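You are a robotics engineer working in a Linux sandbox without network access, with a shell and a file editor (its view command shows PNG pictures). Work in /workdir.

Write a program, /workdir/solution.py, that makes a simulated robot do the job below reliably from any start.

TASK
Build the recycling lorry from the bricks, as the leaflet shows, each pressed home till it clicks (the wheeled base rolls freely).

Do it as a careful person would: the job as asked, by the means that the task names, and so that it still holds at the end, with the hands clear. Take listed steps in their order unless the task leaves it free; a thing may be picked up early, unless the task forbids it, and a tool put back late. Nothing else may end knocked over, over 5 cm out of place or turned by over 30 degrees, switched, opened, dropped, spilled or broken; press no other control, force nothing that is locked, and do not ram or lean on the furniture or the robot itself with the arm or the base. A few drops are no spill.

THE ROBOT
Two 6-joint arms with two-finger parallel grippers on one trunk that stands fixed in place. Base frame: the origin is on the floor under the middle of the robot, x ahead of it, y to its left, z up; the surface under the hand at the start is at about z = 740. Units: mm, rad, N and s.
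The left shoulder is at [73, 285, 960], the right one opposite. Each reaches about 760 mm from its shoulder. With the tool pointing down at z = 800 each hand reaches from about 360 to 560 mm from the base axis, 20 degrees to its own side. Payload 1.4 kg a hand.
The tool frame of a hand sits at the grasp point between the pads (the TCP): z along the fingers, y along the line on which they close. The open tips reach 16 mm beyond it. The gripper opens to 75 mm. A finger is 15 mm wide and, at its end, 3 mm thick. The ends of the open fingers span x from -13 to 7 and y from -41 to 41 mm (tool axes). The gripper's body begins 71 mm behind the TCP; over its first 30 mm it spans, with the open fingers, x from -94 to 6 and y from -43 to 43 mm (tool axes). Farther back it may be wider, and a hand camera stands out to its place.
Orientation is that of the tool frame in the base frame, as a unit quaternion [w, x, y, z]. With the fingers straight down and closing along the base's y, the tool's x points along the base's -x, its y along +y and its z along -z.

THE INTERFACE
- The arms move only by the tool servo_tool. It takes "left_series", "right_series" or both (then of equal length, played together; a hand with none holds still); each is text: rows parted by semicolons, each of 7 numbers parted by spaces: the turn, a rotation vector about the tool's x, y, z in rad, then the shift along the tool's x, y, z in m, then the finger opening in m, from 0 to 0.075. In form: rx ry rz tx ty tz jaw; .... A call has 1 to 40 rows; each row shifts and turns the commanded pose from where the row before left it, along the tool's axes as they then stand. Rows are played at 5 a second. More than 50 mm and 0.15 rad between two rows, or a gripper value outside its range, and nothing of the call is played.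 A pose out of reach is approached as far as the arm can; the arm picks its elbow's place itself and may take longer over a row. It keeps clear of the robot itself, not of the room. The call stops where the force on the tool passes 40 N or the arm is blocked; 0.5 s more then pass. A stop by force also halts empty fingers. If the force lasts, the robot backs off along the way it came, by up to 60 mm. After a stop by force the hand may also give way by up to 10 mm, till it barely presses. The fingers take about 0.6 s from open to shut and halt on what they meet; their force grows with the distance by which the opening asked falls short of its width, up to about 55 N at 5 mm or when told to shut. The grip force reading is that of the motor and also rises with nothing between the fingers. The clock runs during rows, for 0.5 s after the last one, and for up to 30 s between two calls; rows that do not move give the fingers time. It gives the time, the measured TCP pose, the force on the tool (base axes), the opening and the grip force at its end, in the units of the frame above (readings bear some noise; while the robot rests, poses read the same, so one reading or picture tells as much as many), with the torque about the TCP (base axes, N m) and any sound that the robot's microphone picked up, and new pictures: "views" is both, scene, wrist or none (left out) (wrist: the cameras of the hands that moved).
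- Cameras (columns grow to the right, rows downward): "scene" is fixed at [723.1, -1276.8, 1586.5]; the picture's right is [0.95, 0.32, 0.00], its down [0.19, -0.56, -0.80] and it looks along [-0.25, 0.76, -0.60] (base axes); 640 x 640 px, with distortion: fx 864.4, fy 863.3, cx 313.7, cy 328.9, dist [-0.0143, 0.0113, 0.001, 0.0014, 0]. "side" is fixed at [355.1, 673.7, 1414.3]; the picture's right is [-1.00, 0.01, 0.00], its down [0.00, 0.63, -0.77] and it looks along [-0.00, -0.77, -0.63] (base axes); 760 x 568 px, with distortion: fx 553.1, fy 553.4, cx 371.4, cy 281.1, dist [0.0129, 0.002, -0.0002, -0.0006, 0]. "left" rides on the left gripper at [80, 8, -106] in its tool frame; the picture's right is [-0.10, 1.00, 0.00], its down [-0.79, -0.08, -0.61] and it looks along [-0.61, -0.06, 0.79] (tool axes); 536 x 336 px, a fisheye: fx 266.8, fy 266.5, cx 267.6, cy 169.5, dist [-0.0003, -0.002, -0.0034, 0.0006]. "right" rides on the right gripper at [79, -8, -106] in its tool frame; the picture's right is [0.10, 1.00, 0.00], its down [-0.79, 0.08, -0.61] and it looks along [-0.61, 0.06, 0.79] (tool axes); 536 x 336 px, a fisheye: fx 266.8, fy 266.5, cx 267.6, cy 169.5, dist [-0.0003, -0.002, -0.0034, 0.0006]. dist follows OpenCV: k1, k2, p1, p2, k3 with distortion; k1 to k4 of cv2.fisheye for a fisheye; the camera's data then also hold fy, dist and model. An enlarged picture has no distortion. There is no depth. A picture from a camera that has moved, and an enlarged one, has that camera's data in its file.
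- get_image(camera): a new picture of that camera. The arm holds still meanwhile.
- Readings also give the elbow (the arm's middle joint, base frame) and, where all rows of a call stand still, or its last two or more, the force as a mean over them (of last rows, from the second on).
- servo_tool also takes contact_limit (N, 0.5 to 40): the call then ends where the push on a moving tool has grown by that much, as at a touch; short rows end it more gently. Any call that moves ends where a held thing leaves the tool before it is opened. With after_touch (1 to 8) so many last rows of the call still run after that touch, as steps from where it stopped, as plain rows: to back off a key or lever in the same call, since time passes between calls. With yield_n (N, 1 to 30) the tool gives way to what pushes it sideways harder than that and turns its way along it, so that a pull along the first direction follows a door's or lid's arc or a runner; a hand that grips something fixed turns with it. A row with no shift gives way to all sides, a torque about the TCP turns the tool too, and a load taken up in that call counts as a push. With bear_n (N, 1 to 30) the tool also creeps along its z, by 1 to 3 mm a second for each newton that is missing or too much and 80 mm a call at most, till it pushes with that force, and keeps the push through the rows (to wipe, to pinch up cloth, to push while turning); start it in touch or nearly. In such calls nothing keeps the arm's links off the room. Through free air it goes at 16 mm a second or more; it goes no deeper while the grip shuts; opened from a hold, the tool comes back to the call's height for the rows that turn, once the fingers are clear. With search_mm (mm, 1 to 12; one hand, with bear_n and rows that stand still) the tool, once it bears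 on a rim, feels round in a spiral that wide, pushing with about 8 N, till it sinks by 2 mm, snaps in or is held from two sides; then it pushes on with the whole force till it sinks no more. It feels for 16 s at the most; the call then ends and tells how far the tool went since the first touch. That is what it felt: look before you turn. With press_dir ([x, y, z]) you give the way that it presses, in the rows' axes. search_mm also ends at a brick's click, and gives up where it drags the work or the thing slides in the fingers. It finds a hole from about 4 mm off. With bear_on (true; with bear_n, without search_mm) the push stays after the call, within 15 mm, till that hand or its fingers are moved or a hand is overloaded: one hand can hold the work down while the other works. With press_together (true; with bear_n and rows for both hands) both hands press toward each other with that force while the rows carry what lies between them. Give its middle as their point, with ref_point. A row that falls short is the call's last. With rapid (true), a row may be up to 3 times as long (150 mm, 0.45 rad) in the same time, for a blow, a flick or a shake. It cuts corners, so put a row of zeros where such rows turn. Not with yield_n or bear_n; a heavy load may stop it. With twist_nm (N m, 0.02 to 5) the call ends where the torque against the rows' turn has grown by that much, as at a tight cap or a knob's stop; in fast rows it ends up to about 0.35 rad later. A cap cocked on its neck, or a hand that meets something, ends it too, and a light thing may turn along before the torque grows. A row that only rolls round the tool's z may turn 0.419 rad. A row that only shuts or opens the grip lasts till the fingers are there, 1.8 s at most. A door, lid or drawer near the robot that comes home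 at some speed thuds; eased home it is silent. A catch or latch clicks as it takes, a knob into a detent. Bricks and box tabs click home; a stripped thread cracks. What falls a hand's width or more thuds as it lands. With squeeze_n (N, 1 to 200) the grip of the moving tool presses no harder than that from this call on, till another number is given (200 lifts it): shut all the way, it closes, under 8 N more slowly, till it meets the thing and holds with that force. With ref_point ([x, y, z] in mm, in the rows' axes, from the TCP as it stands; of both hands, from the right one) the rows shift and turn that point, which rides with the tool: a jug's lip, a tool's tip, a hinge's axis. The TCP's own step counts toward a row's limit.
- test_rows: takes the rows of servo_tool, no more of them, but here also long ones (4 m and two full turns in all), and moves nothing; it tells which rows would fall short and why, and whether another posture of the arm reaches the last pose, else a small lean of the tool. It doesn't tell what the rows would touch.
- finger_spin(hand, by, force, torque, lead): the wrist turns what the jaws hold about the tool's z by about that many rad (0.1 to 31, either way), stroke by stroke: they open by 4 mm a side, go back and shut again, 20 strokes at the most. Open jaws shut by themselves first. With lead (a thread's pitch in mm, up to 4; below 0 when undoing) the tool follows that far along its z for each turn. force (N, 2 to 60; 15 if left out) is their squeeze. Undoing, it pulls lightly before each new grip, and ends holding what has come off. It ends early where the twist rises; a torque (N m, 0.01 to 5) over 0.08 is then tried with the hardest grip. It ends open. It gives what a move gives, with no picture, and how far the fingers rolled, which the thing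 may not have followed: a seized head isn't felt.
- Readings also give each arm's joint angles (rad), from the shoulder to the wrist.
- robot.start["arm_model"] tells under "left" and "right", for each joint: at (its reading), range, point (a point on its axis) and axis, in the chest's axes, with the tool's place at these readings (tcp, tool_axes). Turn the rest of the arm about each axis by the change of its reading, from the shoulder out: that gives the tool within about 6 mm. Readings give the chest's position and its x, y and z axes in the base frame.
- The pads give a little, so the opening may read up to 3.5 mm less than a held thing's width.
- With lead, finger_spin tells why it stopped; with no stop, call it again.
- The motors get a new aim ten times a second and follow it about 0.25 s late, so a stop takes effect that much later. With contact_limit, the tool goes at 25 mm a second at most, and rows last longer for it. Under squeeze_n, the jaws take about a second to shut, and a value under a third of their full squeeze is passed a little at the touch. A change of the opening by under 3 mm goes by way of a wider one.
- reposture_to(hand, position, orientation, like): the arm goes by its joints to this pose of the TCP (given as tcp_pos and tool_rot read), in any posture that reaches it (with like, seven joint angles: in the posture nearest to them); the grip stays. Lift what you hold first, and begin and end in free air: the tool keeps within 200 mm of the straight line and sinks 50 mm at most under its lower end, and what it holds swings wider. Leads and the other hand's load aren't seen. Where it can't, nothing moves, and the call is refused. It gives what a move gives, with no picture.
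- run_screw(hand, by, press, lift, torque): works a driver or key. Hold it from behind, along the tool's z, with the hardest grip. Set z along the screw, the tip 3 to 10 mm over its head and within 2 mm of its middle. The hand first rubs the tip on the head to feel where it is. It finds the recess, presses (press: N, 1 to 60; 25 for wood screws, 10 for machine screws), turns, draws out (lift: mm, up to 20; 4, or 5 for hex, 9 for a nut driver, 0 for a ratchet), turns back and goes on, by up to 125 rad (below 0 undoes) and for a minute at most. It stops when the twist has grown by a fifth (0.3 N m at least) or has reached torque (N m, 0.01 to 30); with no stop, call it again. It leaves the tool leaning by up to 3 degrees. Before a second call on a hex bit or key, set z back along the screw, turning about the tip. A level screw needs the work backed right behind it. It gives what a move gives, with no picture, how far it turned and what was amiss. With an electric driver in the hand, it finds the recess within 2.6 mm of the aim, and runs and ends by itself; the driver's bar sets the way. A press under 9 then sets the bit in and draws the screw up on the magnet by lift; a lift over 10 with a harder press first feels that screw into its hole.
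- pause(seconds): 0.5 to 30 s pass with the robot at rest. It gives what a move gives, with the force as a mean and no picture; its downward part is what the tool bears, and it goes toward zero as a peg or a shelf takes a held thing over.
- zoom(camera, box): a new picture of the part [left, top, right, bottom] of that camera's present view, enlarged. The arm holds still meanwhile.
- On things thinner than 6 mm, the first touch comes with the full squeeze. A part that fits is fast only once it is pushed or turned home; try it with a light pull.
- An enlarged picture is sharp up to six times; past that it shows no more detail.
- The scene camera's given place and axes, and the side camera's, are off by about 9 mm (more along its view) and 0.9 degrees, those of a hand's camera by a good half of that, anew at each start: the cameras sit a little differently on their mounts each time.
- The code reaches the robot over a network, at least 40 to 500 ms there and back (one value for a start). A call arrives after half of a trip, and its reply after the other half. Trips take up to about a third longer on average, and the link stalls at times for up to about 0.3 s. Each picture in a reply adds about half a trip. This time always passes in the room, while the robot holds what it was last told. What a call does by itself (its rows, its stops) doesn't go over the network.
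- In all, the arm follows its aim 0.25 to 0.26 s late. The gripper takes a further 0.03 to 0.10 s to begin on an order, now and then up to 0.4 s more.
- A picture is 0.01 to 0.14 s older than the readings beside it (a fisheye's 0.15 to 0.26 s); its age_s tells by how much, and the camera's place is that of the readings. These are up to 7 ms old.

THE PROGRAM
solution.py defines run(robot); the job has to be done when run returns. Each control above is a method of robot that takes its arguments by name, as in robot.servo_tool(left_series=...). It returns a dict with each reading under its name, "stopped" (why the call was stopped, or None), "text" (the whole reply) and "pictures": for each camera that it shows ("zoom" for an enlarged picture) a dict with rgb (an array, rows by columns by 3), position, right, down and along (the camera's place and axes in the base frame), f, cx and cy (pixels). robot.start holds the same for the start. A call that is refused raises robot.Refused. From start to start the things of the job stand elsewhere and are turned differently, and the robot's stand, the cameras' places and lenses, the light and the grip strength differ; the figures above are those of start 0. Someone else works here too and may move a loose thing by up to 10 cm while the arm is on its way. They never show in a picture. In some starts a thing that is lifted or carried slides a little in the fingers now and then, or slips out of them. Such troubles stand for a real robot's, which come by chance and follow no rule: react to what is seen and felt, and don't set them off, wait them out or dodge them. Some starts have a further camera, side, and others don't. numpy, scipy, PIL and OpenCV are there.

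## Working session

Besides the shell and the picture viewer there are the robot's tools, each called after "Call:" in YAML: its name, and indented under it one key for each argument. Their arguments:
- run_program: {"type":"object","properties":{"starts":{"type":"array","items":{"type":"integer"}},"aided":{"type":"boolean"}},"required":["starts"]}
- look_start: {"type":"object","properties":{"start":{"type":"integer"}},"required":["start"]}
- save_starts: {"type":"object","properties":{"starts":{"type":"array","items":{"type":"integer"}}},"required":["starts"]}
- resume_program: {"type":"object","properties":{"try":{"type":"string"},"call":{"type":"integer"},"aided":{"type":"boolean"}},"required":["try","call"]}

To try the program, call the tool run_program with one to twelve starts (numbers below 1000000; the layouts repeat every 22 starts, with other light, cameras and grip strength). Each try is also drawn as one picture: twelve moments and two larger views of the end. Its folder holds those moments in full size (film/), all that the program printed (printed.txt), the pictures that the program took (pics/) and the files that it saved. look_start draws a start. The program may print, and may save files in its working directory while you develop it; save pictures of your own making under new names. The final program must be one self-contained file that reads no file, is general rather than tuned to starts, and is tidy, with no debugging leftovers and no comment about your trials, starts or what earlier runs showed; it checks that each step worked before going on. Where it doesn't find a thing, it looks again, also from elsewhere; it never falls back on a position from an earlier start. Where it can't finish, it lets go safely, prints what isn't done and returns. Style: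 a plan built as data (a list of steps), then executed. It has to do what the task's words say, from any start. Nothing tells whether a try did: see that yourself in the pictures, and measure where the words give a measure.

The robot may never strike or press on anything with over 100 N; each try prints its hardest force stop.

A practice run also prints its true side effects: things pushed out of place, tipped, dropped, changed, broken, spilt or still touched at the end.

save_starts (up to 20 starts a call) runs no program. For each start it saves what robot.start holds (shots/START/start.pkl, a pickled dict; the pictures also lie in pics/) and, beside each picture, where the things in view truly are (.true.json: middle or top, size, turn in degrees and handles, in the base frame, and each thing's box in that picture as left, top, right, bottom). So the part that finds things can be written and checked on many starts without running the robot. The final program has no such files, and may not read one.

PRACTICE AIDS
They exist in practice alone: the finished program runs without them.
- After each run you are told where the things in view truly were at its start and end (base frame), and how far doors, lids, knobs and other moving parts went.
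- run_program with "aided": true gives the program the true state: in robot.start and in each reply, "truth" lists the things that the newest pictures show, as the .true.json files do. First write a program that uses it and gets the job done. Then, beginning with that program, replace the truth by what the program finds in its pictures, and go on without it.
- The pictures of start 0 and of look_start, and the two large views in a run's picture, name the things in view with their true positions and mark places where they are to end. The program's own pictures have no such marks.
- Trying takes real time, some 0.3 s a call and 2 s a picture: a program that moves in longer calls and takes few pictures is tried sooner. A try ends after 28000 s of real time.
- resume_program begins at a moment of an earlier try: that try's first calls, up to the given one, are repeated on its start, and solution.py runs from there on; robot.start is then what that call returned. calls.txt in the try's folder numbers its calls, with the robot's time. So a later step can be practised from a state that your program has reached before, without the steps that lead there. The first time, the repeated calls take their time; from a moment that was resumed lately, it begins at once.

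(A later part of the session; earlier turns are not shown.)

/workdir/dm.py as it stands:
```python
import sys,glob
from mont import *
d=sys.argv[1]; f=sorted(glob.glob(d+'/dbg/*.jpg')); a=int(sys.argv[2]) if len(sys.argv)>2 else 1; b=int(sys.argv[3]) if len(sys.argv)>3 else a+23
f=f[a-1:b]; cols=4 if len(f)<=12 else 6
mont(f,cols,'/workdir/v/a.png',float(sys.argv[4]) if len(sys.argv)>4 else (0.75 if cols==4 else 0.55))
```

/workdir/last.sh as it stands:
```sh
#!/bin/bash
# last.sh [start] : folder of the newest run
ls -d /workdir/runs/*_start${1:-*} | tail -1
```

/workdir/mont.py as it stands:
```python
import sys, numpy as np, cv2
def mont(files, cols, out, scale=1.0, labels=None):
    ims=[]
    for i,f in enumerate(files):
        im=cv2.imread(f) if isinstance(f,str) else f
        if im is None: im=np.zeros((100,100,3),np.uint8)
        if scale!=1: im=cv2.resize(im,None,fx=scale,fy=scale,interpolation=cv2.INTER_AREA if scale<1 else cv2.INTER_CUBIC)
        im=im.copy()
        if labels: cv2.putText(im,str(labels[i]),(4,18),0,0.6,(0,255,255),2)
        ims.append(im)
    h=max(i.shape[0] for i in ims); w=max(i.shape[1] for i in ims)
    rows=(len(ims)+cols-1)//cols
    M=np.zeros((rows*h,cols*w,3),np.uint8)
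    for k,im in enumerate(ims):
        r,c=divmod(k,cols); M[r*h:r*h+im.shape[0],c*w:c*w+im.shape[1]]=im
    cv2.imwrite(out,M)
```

Call:
run_program:
  starts: [0]
  aided: true

```text
start 0: the program ran to its end; ended at 129 s after 103 calls; force stops 1, the hardest at 40 N; side effects: none; picture: runs/011_start0/film.png
truly, at the start (base frame, mm): dark grey wheeled base middle [448.0, -276.0, 767.0], turned -108.0 degrees; blue two-by-three brick middle [333.0, 296.0, 752.0], turned 35.0 degrees; yellow two-by-three brick middle [294.0, -305.0, 761.0], turned -124.0 degrees; red two-by-three brick middle [349.0, -89.0, 761.0], turned 79.0 degrees; green two-by-three brick middle [356.0, 92.0, 761.0], turned -116.0 degrees; black two-by-three brick middle [289.0, 175.0, 761.0], turned 54.0 degrees; white two-by-three brick middle [508.0, -99.0, 761.0], turned 15.0 degrees; blue two-by-three brick middle [513.0, 25.0, 761.0], turned 54.0 degrees; yellow two-by-three brick middle [297.0, 21.0, 761.0], turned -91.0 degrees; red two-by-three brick middle [406.0, 23.0, 761.0], turned 96.0 degrees; green two-by-three brick middle [465.0, 102.0, 761.0], turned -166.0 degrees; orange two-by-three sloped brick middle [293.0, -656.0, 752.0], turned 120.0 degrees; light blue two-by-three brick middle [250.0, -151.0, 760.0], turned -80.0 degrees; grey two-by-three building tile middle [383.0, -663.0, 743.0], turned -58.0 degrees; grey two-by-three building tile middle [406.0, -485.0, 752.0], turned 87.0 degrees; grey two-by-three building tile middle [220.0, -564.0, 748.0], turned 108.0 degrees
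truly, at the end (base frame, mm): dark grey wheeled base middle [290.0, -102.0, 774.0], turned 179.0 degrees; blue two-by-three brick middle [333.0, 296.0, 752.0], turned 35.0 degrees; yellow two-by-three brick middle [294.0, -305.0, 761.0], turned -124.0 degrees; red two-by-three brick middle [349.0, -90.0, 761.0], turned 80.0 degrees; green two-by-three brick middle [356.0, 92.0, 761.0], turned -116.0 degrees; black two-by-three brick middle [289.0, 175.0, 761.0], turned 54.0 degrees; white two-by-three brick middle [508.0, -99.0, 761.0], turned 15.0 degrees; blue two-by-three brick middle [513.0, 25.0, 761.0], turned 54.0 degrees; yellow two-by-three brick middle [297.0, 21.0, 761.0], turned -91.0 degrees; red two-by-three brick middle [406.0, 23.0, 761.0], turned 96.0 degrees; green two-by-three brick middle [465.0, 102.0, 761.0], turned -166.0 degrees; orange two-by-three sloped brick middle [293.0, -656.0, 752.0], turned 120.0 degrees; light blue two-by-three brick middle [250.0, -151.0, 760.0], turned -80.0 degrees; grey two-by-three building tile middle [383.0, -663.0, 743.0], turned -58.0 degrees; grey two-by-three building tile middle [406.0, -485.0, 752.0], turned 87.0 degrees; grey two-by-three building tile middle [220.0, -564.0, 748.0], turned 108.0 degrees
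 -2.3] 60.5 []
locate after 0.02 [ 455.   -284.38  763.36] yaw 74.3 up [1.56 6.93]
  go [-5.1  0.4  1.6] [-0.3  0.2 -0.1] F [ 4.   1.  -0.8] 74.9 []
  go [ 0.6 -0.8  1.3] [-0.1  0.3  0.2] F [-2.8 -3.  -0.6] 74.9 []
locate far 0.88 [ 244.89 -142.86  767.62] yaw 9.3 up [-3.67 -2.11]
  go [-0.5 -1.   0.7] [ 0.1 -0.1  0.4] F [ 0.  -0.6 -1.1] 74.9 []
locate near 0.88 [ 242.84 -143.24  767.5 ] yaw 9.1 up [-3.59 -2.28]
  go [ -9.3   2.1 -11. ] [-0.2 -0.6  0.2] F [-1.  -0.4  1.6] 74.9 ['stops so far: 1, the hardest at 40 N', 'stopped in row 1 (right hand): the force on the tool passed its limit at 40 N (the readings are from after the stop); the commanded pose is now the measured one']
['stops so far: 1, the hardest at 40 N'] 0.0 40.0
  go [ 4.4 -1.2  4.2] [ 0.3  0.8 -0.2] F [-1.4 -1.4 -2.5] 0.0 ['stops so far: 1, the hardest at 40 N']
held 0.2097002692067411 [1.6 6.6 6.1] [-4.9  0.6 -5.9]
  go [ 0.2  0.9 -3.1] [ 0.4 -0.3  0.1] F [-7.5  0.4  0.3] 0.0 ['stops so far: 1, the hardest at 40 N']
high 0.03 0.01 miss [-7.6  3.6 43.7] [-1.2 -0.7 -0.4] base [ 458.37 -279.39  766.99] yaw 74.1 up [0.96 7.58] held [1.4 8.5 6.1] [-6.4  0.7 -6.3]
  go [ 0.5  0.3 -0.1] [-0.   0.2 -0. ] F [-0.2 -0.6  0.5] 0.0 ['stops so far: 1, the hardest at 40 N']
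h14 0.03 0.01 miss [-1.6 -5.5 10.9] [ 3.9  0.7 -0.3] base [ 455.76 -276.44  769.66] yaw 74.9 up [-2.05  7.55] held [2.  7.4 5.8] [-5.4  0.3 -5.9]
  go [0.4 1.6 2.5] [-0.4  0.3 -0. ] F [-0.2 -0.4 -0.8] 0.0 ['stops so far: 1, the hardest at 40 N']
h10 0.03 0.01 miss [-2.2 -4.   5.8] [3.6 4.1 1.5] base [ 451.71 -274.68  769.7 ] yaw 76.4 up [-3.19  7.69] held [1.  5.9 4.5] [-3.1  3.9 -3.6]
  go [-0.5  3.3  4.2] [-0.6  0.7 -0.1] F [ 2.7  0.8 -0.5] 0.0 ['stops so far: 1, the hardest at 40 N']
h4 0.02 0.02 miss [-1.5  9.  -4.2] [0.2 2.5 1.1] base [ 454.62 -271.43  775.56] yaw 76.4 up [-3.58  5.13] held [0.8 8.1 5. ] [-3.4  3.1 -3. ]
 push 3 [-3.48  0.73 -0.04] ['stops so far: 1, the hardest at 40 N'] dq [  7.14   0.54  31.15 -12.05   3.74   7.25]
F3 0.02 0.02 miss [-2.7 13.7 -7.6] [3.4 0.5 1.7] base [ 455.89 -269.02  779.78] yaw 76.3 up [-4.07  4.42] held [ 1.  10.8  5.7] [-1.3  2.2 -1.8]
['stops so far: 1, the hardest at 40 N']
open 0.03 0.03 miss [-0.9  9.6 -4.5] [0.1 1.8 3.4] base [ 450.99 -267.24  777.34] yaw 75.7 up [-1.4   1.75] held [ 1.  10.5  6.1] [-1.4  1.5 -0.9]
  go [2.1 2.3 8.8] [-0.9  0.2  0.1] F [-0.5  0.2 -3. ] 59.8 ['stops so far: 1, the hardest at 40 N']
locate after 0.02 [ 458.25 -264.55  782.92] yaw 71.9 up [-1.1   2.61]
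```

```bash
cd /workdir; head -48 $(./last.sh)/printed.txt; python3 dm.py $(./last.sh) 1 24
```

```text
  go [ 1.8 -2.1 -0.8] [-0.2 -0.1 -0.2] F [-3.1 -2.5 -2.4] 74.9 []
  go [0.7 0.7 0.2] [-0.2  0.1  0.1] F [-1.7  0.4 -0.2] 74.9 []
tip [ 88.95 255.86] [116.57 248.42]
tip [440.84 284.63] [442.63 258.95]
sight [  2.44  -3.64 -12.17]
  go [0.7 0.  0.9] [0.  0.2 0.2] F [-2.  -0.3 -0.4] 74.9 []
locate base 0.7 [ 459.41 -262.71  765.89] yaw 71.6 up [-1.85 -0.62]
  go [ 1.5  1.7 -0.1] [-0.1  0.5 -0.7] F [4.9 0.6 0.4] 74.9 []
  go [0.5 0.8 0.4] [-0.   0.1  0. ] F [-0.3 -0.3  0.5] 74.9 []
locate far 0.89 [ 289.88 -304.92  765.93] yaw -34.6 up [-1.95  0.45]
  go [0.7 0.1 0.1] [ 0.1  0.2 -0. ] F [-0.9  0.4 -0.2] 74.9 []
locate near 0.85 [ 288.74 -305.14  766.25] yaw -34.6 up [-1.86  0.18]
  go [-2.5  2.1 -2.6] [-0.1 -0.5  0.2] F [0.4 1.  2.5] 74.9 []
[] 0.0 35.6
  go [3.3 0.3 4.2] [ 0.5  0.5 -0.1] F [ 0.5 -0.1 -2.6] 0.0 []
held 0.11242820727925908 [-5.1 -5.  -4.5] [-0.5 -1.8 -0.5]
  go [ 2.9 -0.8 -2.8] [ 1.  -0.1  0.6] F [-4.3 -2.5 -0.5] 0.0 []
high 0.15 0.81 miss [-3.8 -4.  52.4] [-1.9 -2.8 -1.1] base [ 458.94 -262.48  764.68] yaw 72.3 up [-1.92 -0.79] held [-5.4 -7.1 -0.6] [-1.4 -4.9 -0.2]
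  go [-0.3 -0.1 -1.9] [ 0.1 -0.  -0.1] F [-2.  -0.4  0.3] 0.0 []
h14 0.18 0.82 miss [ 3.1  1.7 16.8] [ 0.4 -1.3  0.5] base [ 456.94 -262.96  765.3 ] yaw 71.4 up [-2.04 -0.81] held [-3.3 -4.4  1.1] [-1.  -6.2 -0.7]
  go [-0.2 -0.9 -0.2] [ 0.2 -0.   0.1] F [1.8 0.9 0. ] 0.0 []
h10 0.18 0.76 miss [-0.3  0.7  9.7] [-1.8  1.1 -0.8] base [ 456.75 -263.07  765.47] yaw 71.3 up [-2.05 -0.75] held [-3.3 -2.9  0.8] [-2.6 -5.  -1.7]
  go [-2.2  0.4 -4.4] [ 1.  -0.1  0.2] F [-0.3  0.4  0.8] 0.0 []
h4 0.2 0.76 miss [0.  2.3 9.2] [0.7 0.3 0.8] base [ 456.94 -265.12  765.33] yaw 71.2 up [-1.84 -0.57] held [-5.9 -1.7  0.5] [-0.8 -4.4 -0.7]
 push 3 [1.1  0.55 1.53] [] dq [ 2.59  4.97 -2.6   8.57 -3.37 -6.43]
F3 0.24 0.72 miss [-0.8  1.4 -1.4] [0.1 0.4 0.4] base [ 456.28 -264.49  764.97] yaw 71.2 up [-1.81 -0.56] held [-5.8 -2.1 -1.9] [-1.2 -4.2 -0.9]
 push 6 [-1.46 -0.16  1.45] [] dq [  2.75  14.45  11.42  -1.5  -10.73  -2.45]
F6 0.17 0.73 miss [ -3.4   4.5 -11.3] [0.4 3.3 0.4] base [ 456.23 -264.68  765.2 ] yaw 71.2 up [-2.01 -0.35] held [-7.3 -3.8 -5. ] [-2.  -1.1 -0.9]
 push 10 [-1.78 -0.26  1.2 ] [] dq [  1.89  36.3   19.88  -0.7  -17.98  -5.24]
F10 0.13 0.76 miss [ -8.3  12.2 -23.1] [0.3 4.2 0. ] base [ 455.9  -264.93  765.42] yaw 71.2 up [-1.84 -0.36] held [-9.6 -2.7 -6.6] [-3.7 -0.8 -1.4]
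 push 15 [-0.12 -0.35  3.38] [] dq [  4.25  48.9   19.15  -3.18 -20.55  -3.5 ]
F15 0.14 0.75 miss [ -6.3  11.6 -26.4] [-0.4  5.3  0. ] base [ 454.59 -264.08  764.57] yaw 71.5 up [-1.69 -0.41] held [-7.8 -3.5 -5.3] [-4.7  0.1 -1.2]
 push 20 [2.42 0.6  9.18] [] dq [  0.77  51.69  19.44  -5.21 -22.43  -4.23]
F20 0.12 0.76 miss [ -6.   10.5 -26.5] [-2.3  4.2 -1.3] base [ 454.28 -265.32  763.88] yaw 71.5 up [-1.62 -0.49] held [-7.5 -4.7 -5.1] [-6.6 -1.  -2.5]
 push 25 [ 1.64 -0.33 13.52] [] dq [  0.15  53.94  21.32  -6.84 -23.5   -2.21]
F25 0.14 0.76 miss [ -6.3  11.3 -26.5] [-1.6  4.9 -0.3] base [ 453.75 -265.68  762.76] yaw 71.6 up [-1.58 -0.45] held [-7.7 -3.9 -5.1] [-6.1 -0.3 -1.3]
 push 30 [ 2.06  0.22 18.23] [] dq [ -1.88  55.32  23.24  -6.3  -22.01  -1.73]
F30 0.14 0.76 miss [ -6.2  10.2 -26.7] [-3.4  5.5 -1.9] base [ 452.87 -266.82  761.68] yaw 71.6 up [-1.35 -0.52] held [-7.7 -5.  -5.1] [-7.8  0.1 -2.8]
[]
open 0.15 0.76 miss [ -7.1  11.7 -26. ] [-0.7  6.  -0.2] base [ 453.65 -269.8   765.7 ] yaw 71.7 up [-1.72 -0.34] held [-8.4 -2.3 -5.7] [-5.   0.3 -0.8]
  go [-1.1  0.1 10.2] [-1.   0.2  0.1] F [-2.3 -1.3 -2.3] 1.1 []
locate after 0.16 [ 454.07 -272.2   764.27] yaw 68.0 up [-1.15  0.71]
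  go [-1.9  0.6  6.5] [0.1 0.2 0.1] F [ 5.8  3.2 -2.1] 1.1 []
  go [-0.6  0.6  0.9] [0.  0.  0.2] F [-0.2  0.9  0.5] 1.4 []
locate far 0.22 [352.17 -75.24 750.93] yaw -10.1 up [ 2.74 -1.24]
  go [ -4.2  -9.3 -21.1] [ 1.4  0.2 -0.6] F [ 0.1 -2.3 12.8] 1.4 []
locate near 0.22 [350.74 -74.06 750.58] yaw -10.2 up [ 2.08 -1.47]
  go [ -9.6  -9.5 -41.3] [ 1.3 -0.  -0.9] F [-2.9 -6.3 23.7] 1.4 []
```

View /workdir/v/a.png

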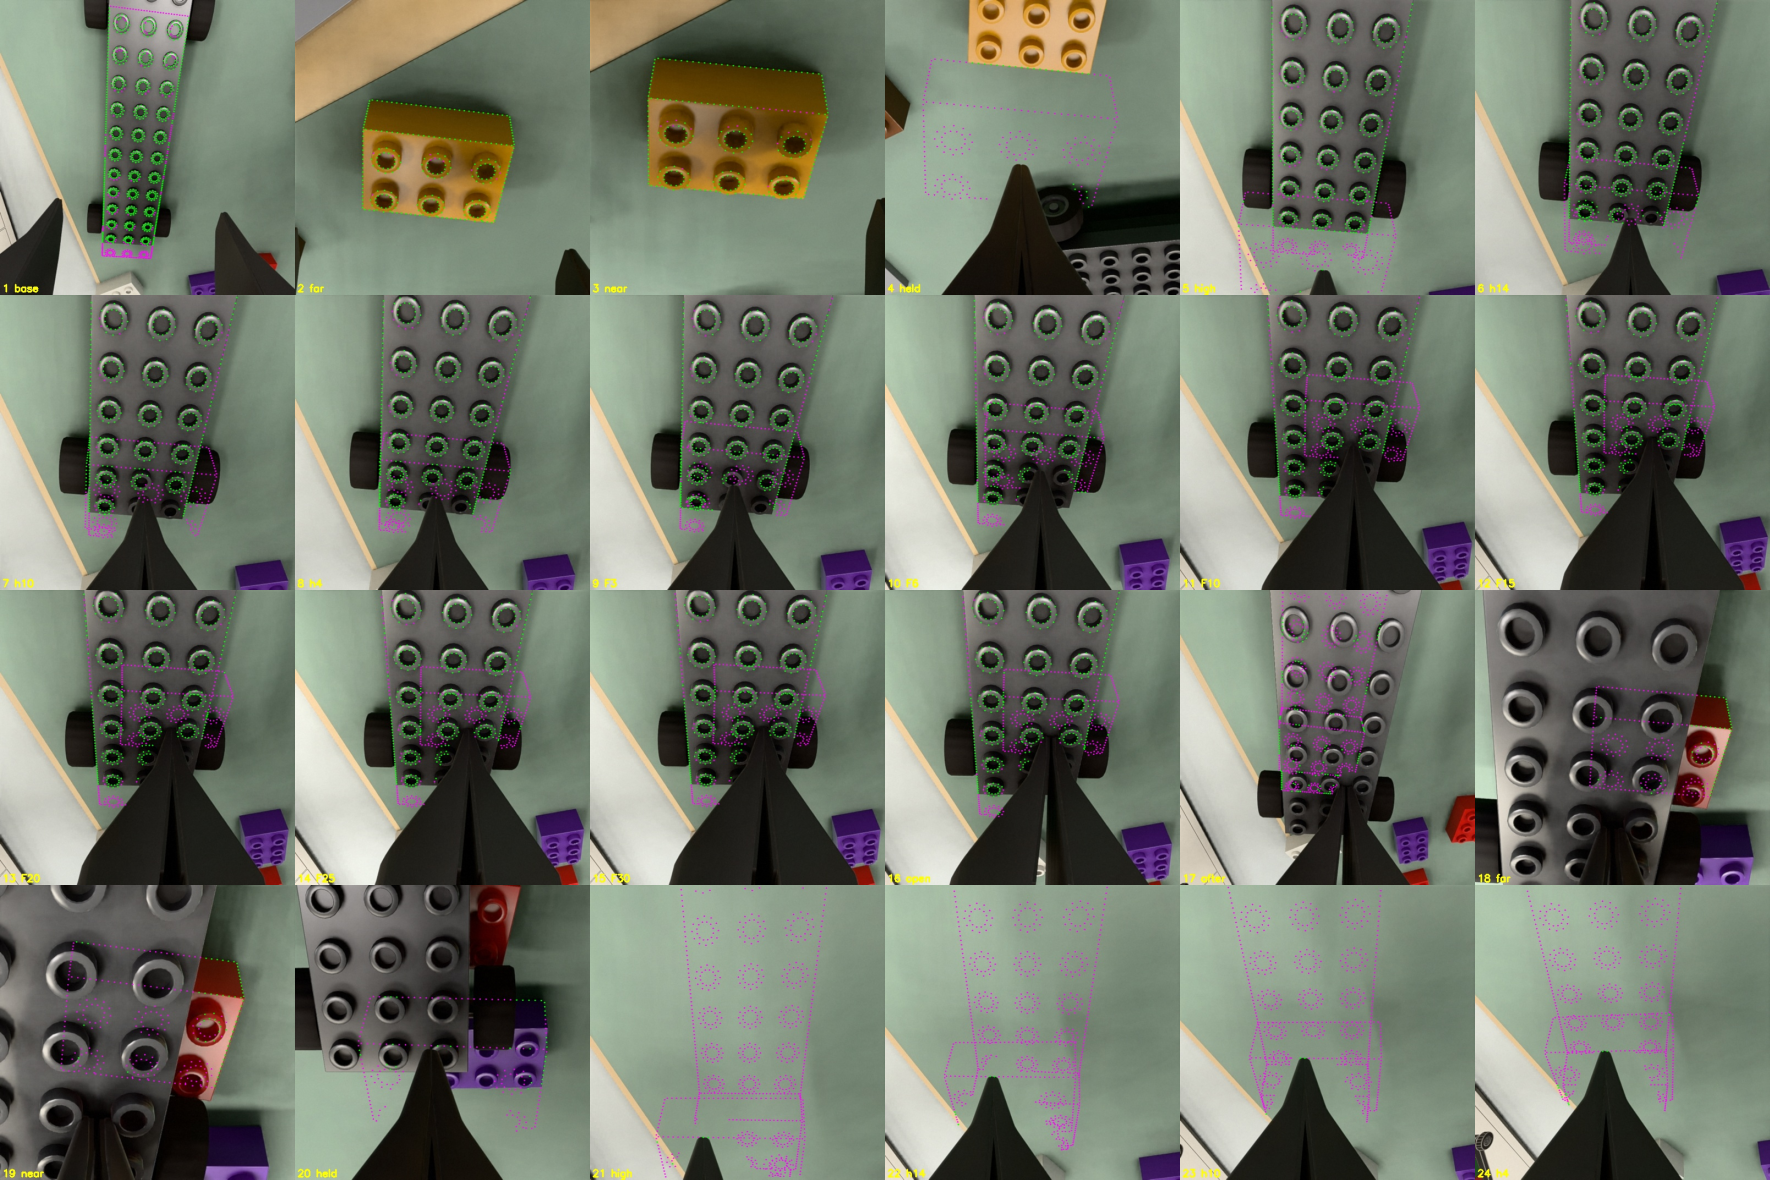

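```bash
cd /workdir && ls -la . src exp runs | head -120
```

```text
.:
total 1324
drwxr-xr-x 10 agent agent   4096 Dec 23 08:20 .
drwxr-xr-x 22 root  root    4096 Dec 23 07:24 ..
drwxr-xr-x  2 agent agent   4096 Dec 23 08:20 __pycache__
-rw-r--r--  1 agent agent   1473 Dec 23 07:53 base.py
-rwxr-xr-x  1 agent agent    175 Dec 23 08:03 build.sh
-rw-r--r--  1 agent agent   1022 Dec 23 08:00 dev.py
-rw-r--r--  1 agent agent    324 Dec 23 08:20 dm.py
-rw-r--r--  1 agent agent 305868 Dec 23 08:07 err0.pkl
-rw-r--r--  1 agent agent 305815 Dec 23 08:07 err11.pkl
-rw-r--r--  1 agent agent 305711 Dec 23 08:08 err14.pkl
-rw-r--r--  1 agent agent 305871 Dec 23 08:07 err4.pkl
drwxr-xr-x  2 agent agent   4096 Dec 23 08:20 exp
-rwxr-xr-x  1 agent agent    102 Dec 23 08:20 last.sh
-rw-r--r--  1 agent agent    751 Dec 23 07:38 mont.py
drwxr-xr-x  2 agent agent   4096 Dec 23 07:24 pics
drwxr-xr-x 14 agent agent   4096 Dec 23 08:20 runs
drwxr-xr-x 24 agent agent   4096 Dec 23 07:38 shots
-rw-r--r--  1 agent agent  28652 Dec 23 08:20 solution.py
drwxr-xr-x  2 agent agent   4096 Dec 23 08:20 src
drwxr-xr-x  3 agent agent   4096 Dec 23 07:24 start0
-rw-r--r--  1 agent agent   2544 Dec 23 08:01 t1.pkl
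-rw-r--r--  1 agent agent    994 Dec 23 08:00 t1.py
-rw-r--r--  1 agent agent   2650 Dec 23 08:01 t2.py
-rw-r--r--  1 agent agent    695 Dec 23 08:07 t3.py
-rw-r--r--  1 agent agent   2458 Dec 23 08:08 t4.py
-rw-r--r--  1 agent agent   1908 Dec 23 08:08 t5.py
-rw-r--r--  1 agent agent   1076 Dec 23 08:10 t6.py
drwxr-xr-x  2 agent agent   4096 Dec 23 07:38 v

exp:
total 32
drwxr-xr-x  2 agent agent 4096 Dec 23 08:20 .
drwxr-xr-x 10 agent agent 4096 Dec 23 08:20 ..
-rw-r--r--  1 agent agent 2214 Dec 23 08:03 common.py
-rw-r--r--  1 agent agent  972 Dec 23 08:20 dbg.py
-rw-r--r--  1 agent agent 1224 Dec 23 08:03 e3.py
-rw-r--r--  1 agent agent  663 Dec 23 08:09 e4.py
-rw-r--r--  1 agent agent 2001 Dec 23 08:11 e5.py
-rw-r--r--  1 agent agent 3667 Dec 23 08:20 e6.py

runs:
total 56
drwxr-xr-x 14 agent agent 4096 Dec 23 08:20 .
drwxr-xr-x 10 agent agent 4096 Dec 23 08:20 ..
drwxr-xr-x  4 agent agent 4096 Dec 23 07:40 003_start3
drwxr-xr-x  4 agent agent 4096 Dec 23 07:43 004_start0
drwxr-xr-x  4 agent agent 4096 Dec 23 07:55 005_start0
drwxr-xr-x  4 agent agent 4096 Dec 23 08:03 006_start0
drwxr-xr-x  4 agent agent 4096 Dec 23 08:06 007_start0
drwxr-xr-x  4 agent agent 4096 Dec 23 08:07 007_start11
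drwxr-xr-x  4 agent agent 4096 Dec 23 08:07 007_start14
drwxr-xr-x  4 agent agent 4096 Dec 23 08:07 007_start4
drwxr-xr-x  4 agent agent 4096 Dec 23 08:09 008_start7
drwxr-xr-x  4 agent agent 4096 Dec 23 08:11 009_start0
drwxr-xr-x  4 agent agent 4096 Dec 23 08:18 010_start0
drwxr-xr-x  5 agent agent 4096 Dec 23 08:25 011_start0

src:
total 44
drwxr-xr-x  2 agent agent 4096 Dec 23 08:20 .
drwxr-xr-x 10 agent agent 4096 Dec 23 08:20 ..
-rw-r--r--  1 agent agent 1683 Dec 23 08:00 a_geom.py
-rw-r--r--  1 agent agent 4923 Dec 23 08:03 b_shapes.py
-rw-r--r--  1 agent agent 8349 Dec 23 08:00 c_view.py
-rw-r--r--  1 agent agent 1964 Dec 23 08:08 d_chain.py
-rw-r--r--  1 agent agent 7094 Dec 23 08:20 e_arm.py
```

```bash
cd /workdir && cat src/a_geom.py src/b_shapes.py src/c_view.py
```

```text
"""Builds the recycling lorry of the leaflet from loose bricks."""
import itertools
import re

import cv2
import numpy as np
from scipy.spatial.transform import Rotation


# ------------------------------------------------------------------ geometry (mm, rad)

X, Y, Z = np.eye(3)
DEG = np.pi / 180


def turn(vector):
    return cv2.Rodrigues(np.asarray(vector, float))[0]


def turn_of(matrix):
    return Rotation.from_matrix(matrix).as_rotvec()


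def pose(place=(0, 0, 0), axes=None):
    frame = np.eye(4)
    frame[:3, 3] = place
    if axes is not None:
        frame[:3, :3] = axes
    return frame


def flat(x, y, z, yaw=0.0):
    return pose((x, y, z), turn(Z * yaw))


def inverse(frame):
    return pose(-frame[:3, :3].T @ frame[:3, 3], frame[:3, :3].T)


def apply(frame, points):
    return np.asarray(points, float) @ frame[:3, :3].T + frame[:3, 3]


def shifted(frame, offset):
    return pose(frame[:3, 3] + offset, frame[:3, :3])


def nudged(frame, step):
    """The frame after a shift (step[:3]) and a turn (step[3:]) along its own axes."""
    return frame @ pose(step[:3], turn(step[3:]))


def difference(start, end):
    """The step for nudged() that leads from one frame to another."""
    relative = inverse(start) @ end
    return np.r_[relative[:3, 3], turn_of(relative[:3, :3])]


def yaw_of(frame):
    return np.arctan2(frame[1, 0], frame[0, 0])


def tilt_of(frame):
    return np.arccos(np.clip(frame[2, 2], -1, 1))


def wrap(angle, period=2 * np.pi):
    return (angle + period / 2) % period - period / 2


def length(vector):
    return np.linalg.norm(vector, axis=-1)


def unit(vector):
    return vector / (length(vector)[..., None] + 1e-12)


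# ------------------------------------------------------------------ shapes of the parts

PITCH, PLAY, BEVEL = 16.0, 0.25, 0.15
BRICK, PLATE = 19.2, 6.4
STUD_HEIGHT, STUD_OUTER, STUD_INNER = 4.15, 4.6, 2.92
BASE_DECK, BASE_BELLY = 32.0, 21.7


class Body:
    """Convex solids and hollow studs, with points along their edges."""

    def __init__(self, edges, solids, studs):
        self.edges = edges  # a row holds a point, its tangent and the normals of two faces
        self.solids = solids  # each an array of planes: n . x + d <= 0 inside
        self.studs = studs  # the middle of each stud's foot

    def moved(self, frame):
        axes, place = frame[:3, :3], frame[:3, 3]
        edges = self.edges @ axes.T
        edges[:, 0] += place
        solids = [np.c_[s[:, :3] @ axes.T, s[:, 3] - s[:, :3] @ axes.T @ place]
                  for s in self.solids]
        return Body(edges, solids, apply(frame, self.studs))

    def __add__(self, other):
        return Body(np.concatenate([self.edges, other.edges]), self.solids + other.solids,
                    np.concatenate([self.studs, other.studs]))

    def hides(self, points, eye, margin=-0.25):
        """Which points the solids, grown by the margin, hide from the eye."""
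        hidden = np.zeros(len(points), bool)
        for planes in self.solids:
            here = points @ planes[:, :3].T + planes[:, 3] - margin
            rise = (eye - points) @ planes[:, :3].T
            cut = -here / np.where(np.abs(rise) < 1e-9, 1e-9, rise)
            enter = np.where(rise <= -1e-9, cut, 0).max(axis=1)
            leave = np.where(rise > -1e-9, cut, 1).min(axis=1)
            hidden |= enter < leave
        return hidden

    def visible(self, eye):
        """The edge points that an eye at this place sees."""
        sight = eye - self.edges[:, 0]
        facing = np.einsum('nij,nj->ni', self.edges[:, 2:], unit(sight)).max(axis=1) > 0.05
        edges, sight = self.edges[facing], sight[facing]
        points = edges[:, 0]
        hidden = self.hides(points, eye)
        if len(self.studs):
            climb = self.studs[:, 2] + STUD_HEIGHT - points[:, 2:]
            near = (climb > 0.5) & (climb < 30)
            for drop in (0.0, STUD_HEIGHT / 2):
                share = np.maximum(climb - drop, 0) / np.maximum(sight[:, 2:], 1e-3)
                dx = points[:, :1] + share * sight[:, :1] - self.studs[:, 0]
                dy = points[:, 1:2] + share * sight[:, 1:2] - self.studs[:, 1]
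                hidden |= (near & (dx * dx + dy * dy < (STUD_OUTER + 0.3) ** 2)).any(axis=1)
        return edges[~hidden]


def prism(profile, width, studs=(), spacing=1.6):
    """A profile in x and z (anticlockwise), drawn out along y, with studs on top."""
    corners = np.array([(x, 0, z) for x, z in profile], float)
    sides = np.roll(corners, -1, axis=0) - corners
    normals = np.cross(Y, unit(sides))
    edges = []

    def line(start, end, first, second):
        count = max(2, int(length(end - start) / spacing))
        for share in (np.arange(count) + 0.5) / count:
            edges.append([start + share * (end - start), unit(end - start), first, second])

    half = Y * width / 2
    for k, corner in enumerate(corners):
        line(corner - half, corner + half, normals[k - 1], normals[k])
        for sign in (-1, 1):
            line(corner + sign * half, corner + sides[k] + sign * half, normals[k], sign * Y)
    studs = np.array([(x, y, corners[:, 2].max()) for x, y in studs]).reshape(-1, 3)
    for stud, angle in itertools.product(studs, np.arange(12) * np.pi / 6):
        for radius, phase in ((STUD_OUTER, 0), (STUD_INNER, np.pi / 12)):
            out = np.array([np.cos(angle + phase), np.sin(angle + phase), 0])
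            edges.append([stud + radius * out + Z * STUD_HEIGHT, np.cross(Z, out), Z, Z])
    planes = np.c_[normals, -(normals * corners).sum(axis=1)]
    planes = np.r_[planes, [[0, 1, 0, -width / 2], [0, -1, 0, -width / 2]]]
    return Body(np.array(edges), [planes], studs)


def block(rows, height, bottom=0.0, studded=True):
    """A part three studs wide; its origin is under its middle, its y runs across the lorry."""
    half = rows * PITCH / 2 - PLAY
    studs = [((r - (rows - 1) / 2) * PITCH, c * PITCH) for r in range(rows) for c in (-1, 0, 1)]
    low, high = bottom + BEVEL, height - BEVEL
    return prism([(-half, low), (half, low), (half, high), (-half, high)],
                 3 * PITCH - 2 * PLAY, studs if studded else ())


def slope():
    half, high = PITCH - PLAY, BRICK - BEVEL
    return prism([(-half, BEVEL), (half, BEVEL), (half, high), (0.6, high), (-half, 6.6)],
                 3 * PITCH - 2 * PLAY, [(PITCH / 2, c * PITCH) for c in (-1, 0, 1)])


SHAPES = {'brick': block(2, BRICK), 'plate': block(2, PLATE), 'bar': block(1, BRICK),
          'tile': block(2, PLATE, studded=False), 'slope': slope(),
          'base': block(12, BASE_DECK, BASE_BELLY)}


# ------------------------------------------------------------------ fitting a shape to a picture

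class View:
    """An enlarged picture of a hand camera. All poses here are in the camera's frame."""

    def __init__(self, picture):
        self.rgb = np.ascontiguousarray(picture['rgb'])
        self.focal = float(picture['f'])
        self.centre = np.array([picture['cx'], picture['cy']], float) - 0.5
        self.size = np.array(self.rgb.shape[1::-1])
        self.tones = np.sqrt(self.rgb.astype(np.float32) + 16) * 20
        self.screens = []  # bodies that may stand before what is looked at
        self._fields = {}

    def project(self, points):
        return self.centre + self.focal * points[..., :2] / np.maximum(points[..., 2:], 1.0)

    def rays(self, pixels):
        pixels = np.asarray(pixels, float)
        return np.concatenate([(pixels - self.centre) / self.focal,
                               np.ones(pixels.shape[:-1] + (1,))], axis=-1)

    def field(self, blur):
        """Per pixel: the edge's direction as a doubled angle, and its strength over the grain."""
        if blur not in self._fields:
            smooth = cv2.GaussianBlur(self.tones, (0, 0), blur)
            gx, gy = (cv2.Scharr(smooth, cv2.CV_32F, k, 1 - k) for k in (1, 0))
            xx, yy, xy = ((a * b) @ np.ones(3, np.float32) for a, b in ((gx, gx), (gy, gy), (gx, gy)))
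            grain = np.percentile((xx + yy)[::4, ::4], 35) + 300 / blur ** 2
            self._fields[blur] = np.dstack([xx - yy, 2 * xy, xx + yy]) / np.float32(grain)
        return self._fields[blur]

    def outline(self, body, frame):
        """The body's visible edge points, their pixels and the edges' normals in the picture."""
        edges = body.visible(inverse(frame)[:3, 3])
        points = apply(frame, edges[:, 0])
        pixels = self.project(points)
        keep = ((pixels > 4) & (pixels < self.size - 5)).all(axis=1) & (points[:, 2] > 20)
        for screen, margin in self.screens:
            keep &= ~screen.hides(points, np.zeros(3), margin)
        edges = edges[keep]
        return (edges, *self.trace(edges, frame))

    def trace(self, edges, frame):
        pixels = self.project(apply(frame, edges[:, 0]))
        along = unit(self.project(apply(frame, edges[:, 0] + 0.1 * edges[:, 1])) - pixels)
        return pixels, along[:, ::-1] * [1, -1]

    def across(self, pixels, normals, offsets, blur):
        """Edge strength along each normal, counting only edges that run the model's way."""
        spots = (pixels[:, None] + offsets[:, None] * normals[:, None]).astype(np.float32)
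        found = cv2.remap(self.field(blur), spots, None, cv2.INTER_LINEAR)
        doubled = np.c_[normals[:, 0] ** 2 - normals[:, 1] ** 2, 2 * normals.prod(axis=1)]
        agreement = (found[..., :2] * doubled[:, None]).sum(axis=2) / (found[..., 2] + 1e-6)
        return np.sqrt(found[..., 2]) * np.clip(agreement, 0, 1) ** 2

    def matches(self, pixels, normals, reach, blur):
        """For each point the offset to the best edge near it, and how clear that edge is."""
        step = max(0.7, blur * 0.7)
        offsets = np.arange(-np.ceil(2 * reach / step) - 1, np.ceil(2 * reach / step) + 2) * step
        strength = self.across(pixels, normals, offsets, blur)
        left, middle, right = strength[:, :-2], strength[:, 1:-1], strength[:, 2:]
        clear = np.where((middle > left) & (middle >= right), middle ** 2 / (middle ** 2 + 16), 0)
        best = (clear * np.sqrt(middle) * np.exp(-0.5 * (offsets[1:-1] / reach) ** 2)).argmax(axis=1)
        rows = np.arange(len(best))
        left, middle, right = left[rows, best], middle[rows, best], right[rows, best]
        fine = np.clip((right - left) / (2 * (2 * middle - left - right) + 1e-6), -0.5, 0.5)
        return offsets[best + 1] + fine * step, clear[rows, best]

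    def fit(self, body, frame, reach=2.0, prior=None):
        """Moves the body till its edges lie on the picture's; reach is the first error in mm.

        A prior is a pose with the spread of its six steps. Returns the pose and its score."""
        scale = self.focal / frame[2, 3]
        finest = max(1.2, 0.22 * scale)
        reach = max(reach * scale, finest)
        stages = np.geomspace(reach, finest, 2 + int(2.2 * np.log(reach / finest)))
        for reach in (*stages, finest):
            edges, pixels, normals = self.outline(body, frame)
            if len(edges) < 20:
                return frame, 0.0
            offsets, clear = self.matches(pixels, normals, reach, 1.0 if reach < 6 else 2.0)
            targets = pixels + offsets[:, None] * normals
            for _ in range(3):
                points = apply(frame, edges[:, 0])
                misses = ((targets - self.project(points)) * normals).sum(axis=1)
                pull = np.c_[normals, -(normals * points[:, :2]).sum(axis=1) / points[:, 2]]
                pull = (pull * self.focal / points[:, 2:]) @ frame[:3, :3]
                slopes = np.c_[pull, np.cross(edges[:, 0], pull)]
                weights = clear / (1 + (2 * misses / reach) ** 2) ** 2 / reach ** 2
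                normal = (slopes.T * weights) @ slopes + np.diag([0.05] * 3 + [30.0] * 3)
                push = (slopes.T * weights) @ misses
                if prior is not None:
                    stiffness = 1 / np.square(prior[1])
                    normal += np.diag(stiffness)
                    push += stiffness * difference(frame, prior[0])
                frame = nudged(frame, np.linalg.solve(normal, push))
        return frame, self.score(body, frame)

    def support(self, body, frame):
        """The visible edge points, and for each how well the picture bears it out (0 to 1)."""
        edges, pixels, normals = self.outline(body, frame)
        if len(edges) < 20:
            return edges, np.zeros(len(edges))
        reach = max(1.2, 0.22 * self.focal / frame[2, 3])
        offsets, clear = self.matches(pixels, normals, reach, 1.0)
        return edges, clear * np.exp(-0.5 * (offsets / reach) ** 2)

    def score(self, body, frame):
        borne = self.support(body, frame)[1]
        return float(borne.sum() / max(len(borne), 40))

    def slide(self, body, frame, radius, keep=3):
        """The best places for the body within a radius (mm), shifted square to the line of sight."""
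        scale = self.focal / frame[2, 3]
        _, pixels, normals = self.outline(body, frame)
        if len(pixels) < 20:
            return []
        shrink = int(np.clip(round(scale * 0.7), 1, 6))
        key = ('coarse', shrink)
        if key not in self._fields:
            field = self.field(1.0 if shrink < 3 else 2.0)
            field = field[..., :2] / (field[..., 2:] + 25)
            self._fields[key] = cv2.GaussianBlur(field, (0, 0), 0.6 * shrink)[::shrink, ::shrink]
        span = int(radius * scale / shrink) + 1
        cells = np.round(pixels / shrink).astype(int)
        low = cells.min(axis=0)
        pattern = np.zeros((*(cells.max(axis=0) - low + 1)[::-1], 2), np.float32)
        doubled = np.c_[normals[:, 0] ** 2 - normals[:, 1] ** 2, 2 * normals.prod(axis=1)]
        np.add.at(pattern, tuple((cells - low).T[::-1]), doubled / len(cells))
        padded = cv2.copyMakeBorder(self._fields[key], span, span + 1, span, span + 1, 0)
        window = padded[low[1]:low[1] + pattern.shape[0] + 2 * span,
                        low[0]:low[0] + pattern.shape[1] + 2 * span]
        scores = cv2.matchTemplate(window, pattern, cv2.TM_CCORR)
        rows, columns = np.nonzero(scores == cv2.dilate(scores, np.ones((5, 5))))
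        places = []
        for k in np.argsort(-scores[rows, columns])[:keep]:
            offset = (np.array([columns[k], rows[k], span]) - span) * shrink / scale
            places.append((scores[rows[k], columns[k]], shifted(frame, offset)))
        return places

    def find(self, body, guesses, radius, reach=2.0, spread=None, tries=4):
        """The best fit of the body near any of the guessed poses, and its score."""
        places = [place for guess in guesses for place in self.slide(body, guess, radius)]
        places.sort(key=lambda place: -place[0])
        fits = [self.fit(body, frame, reach, None if spread is None else (frame, spread))
                for _, frame in places[:tries]]
        return max(fits, key=lambda fit: fit[1], default=(guesses[0], 0.0))
```

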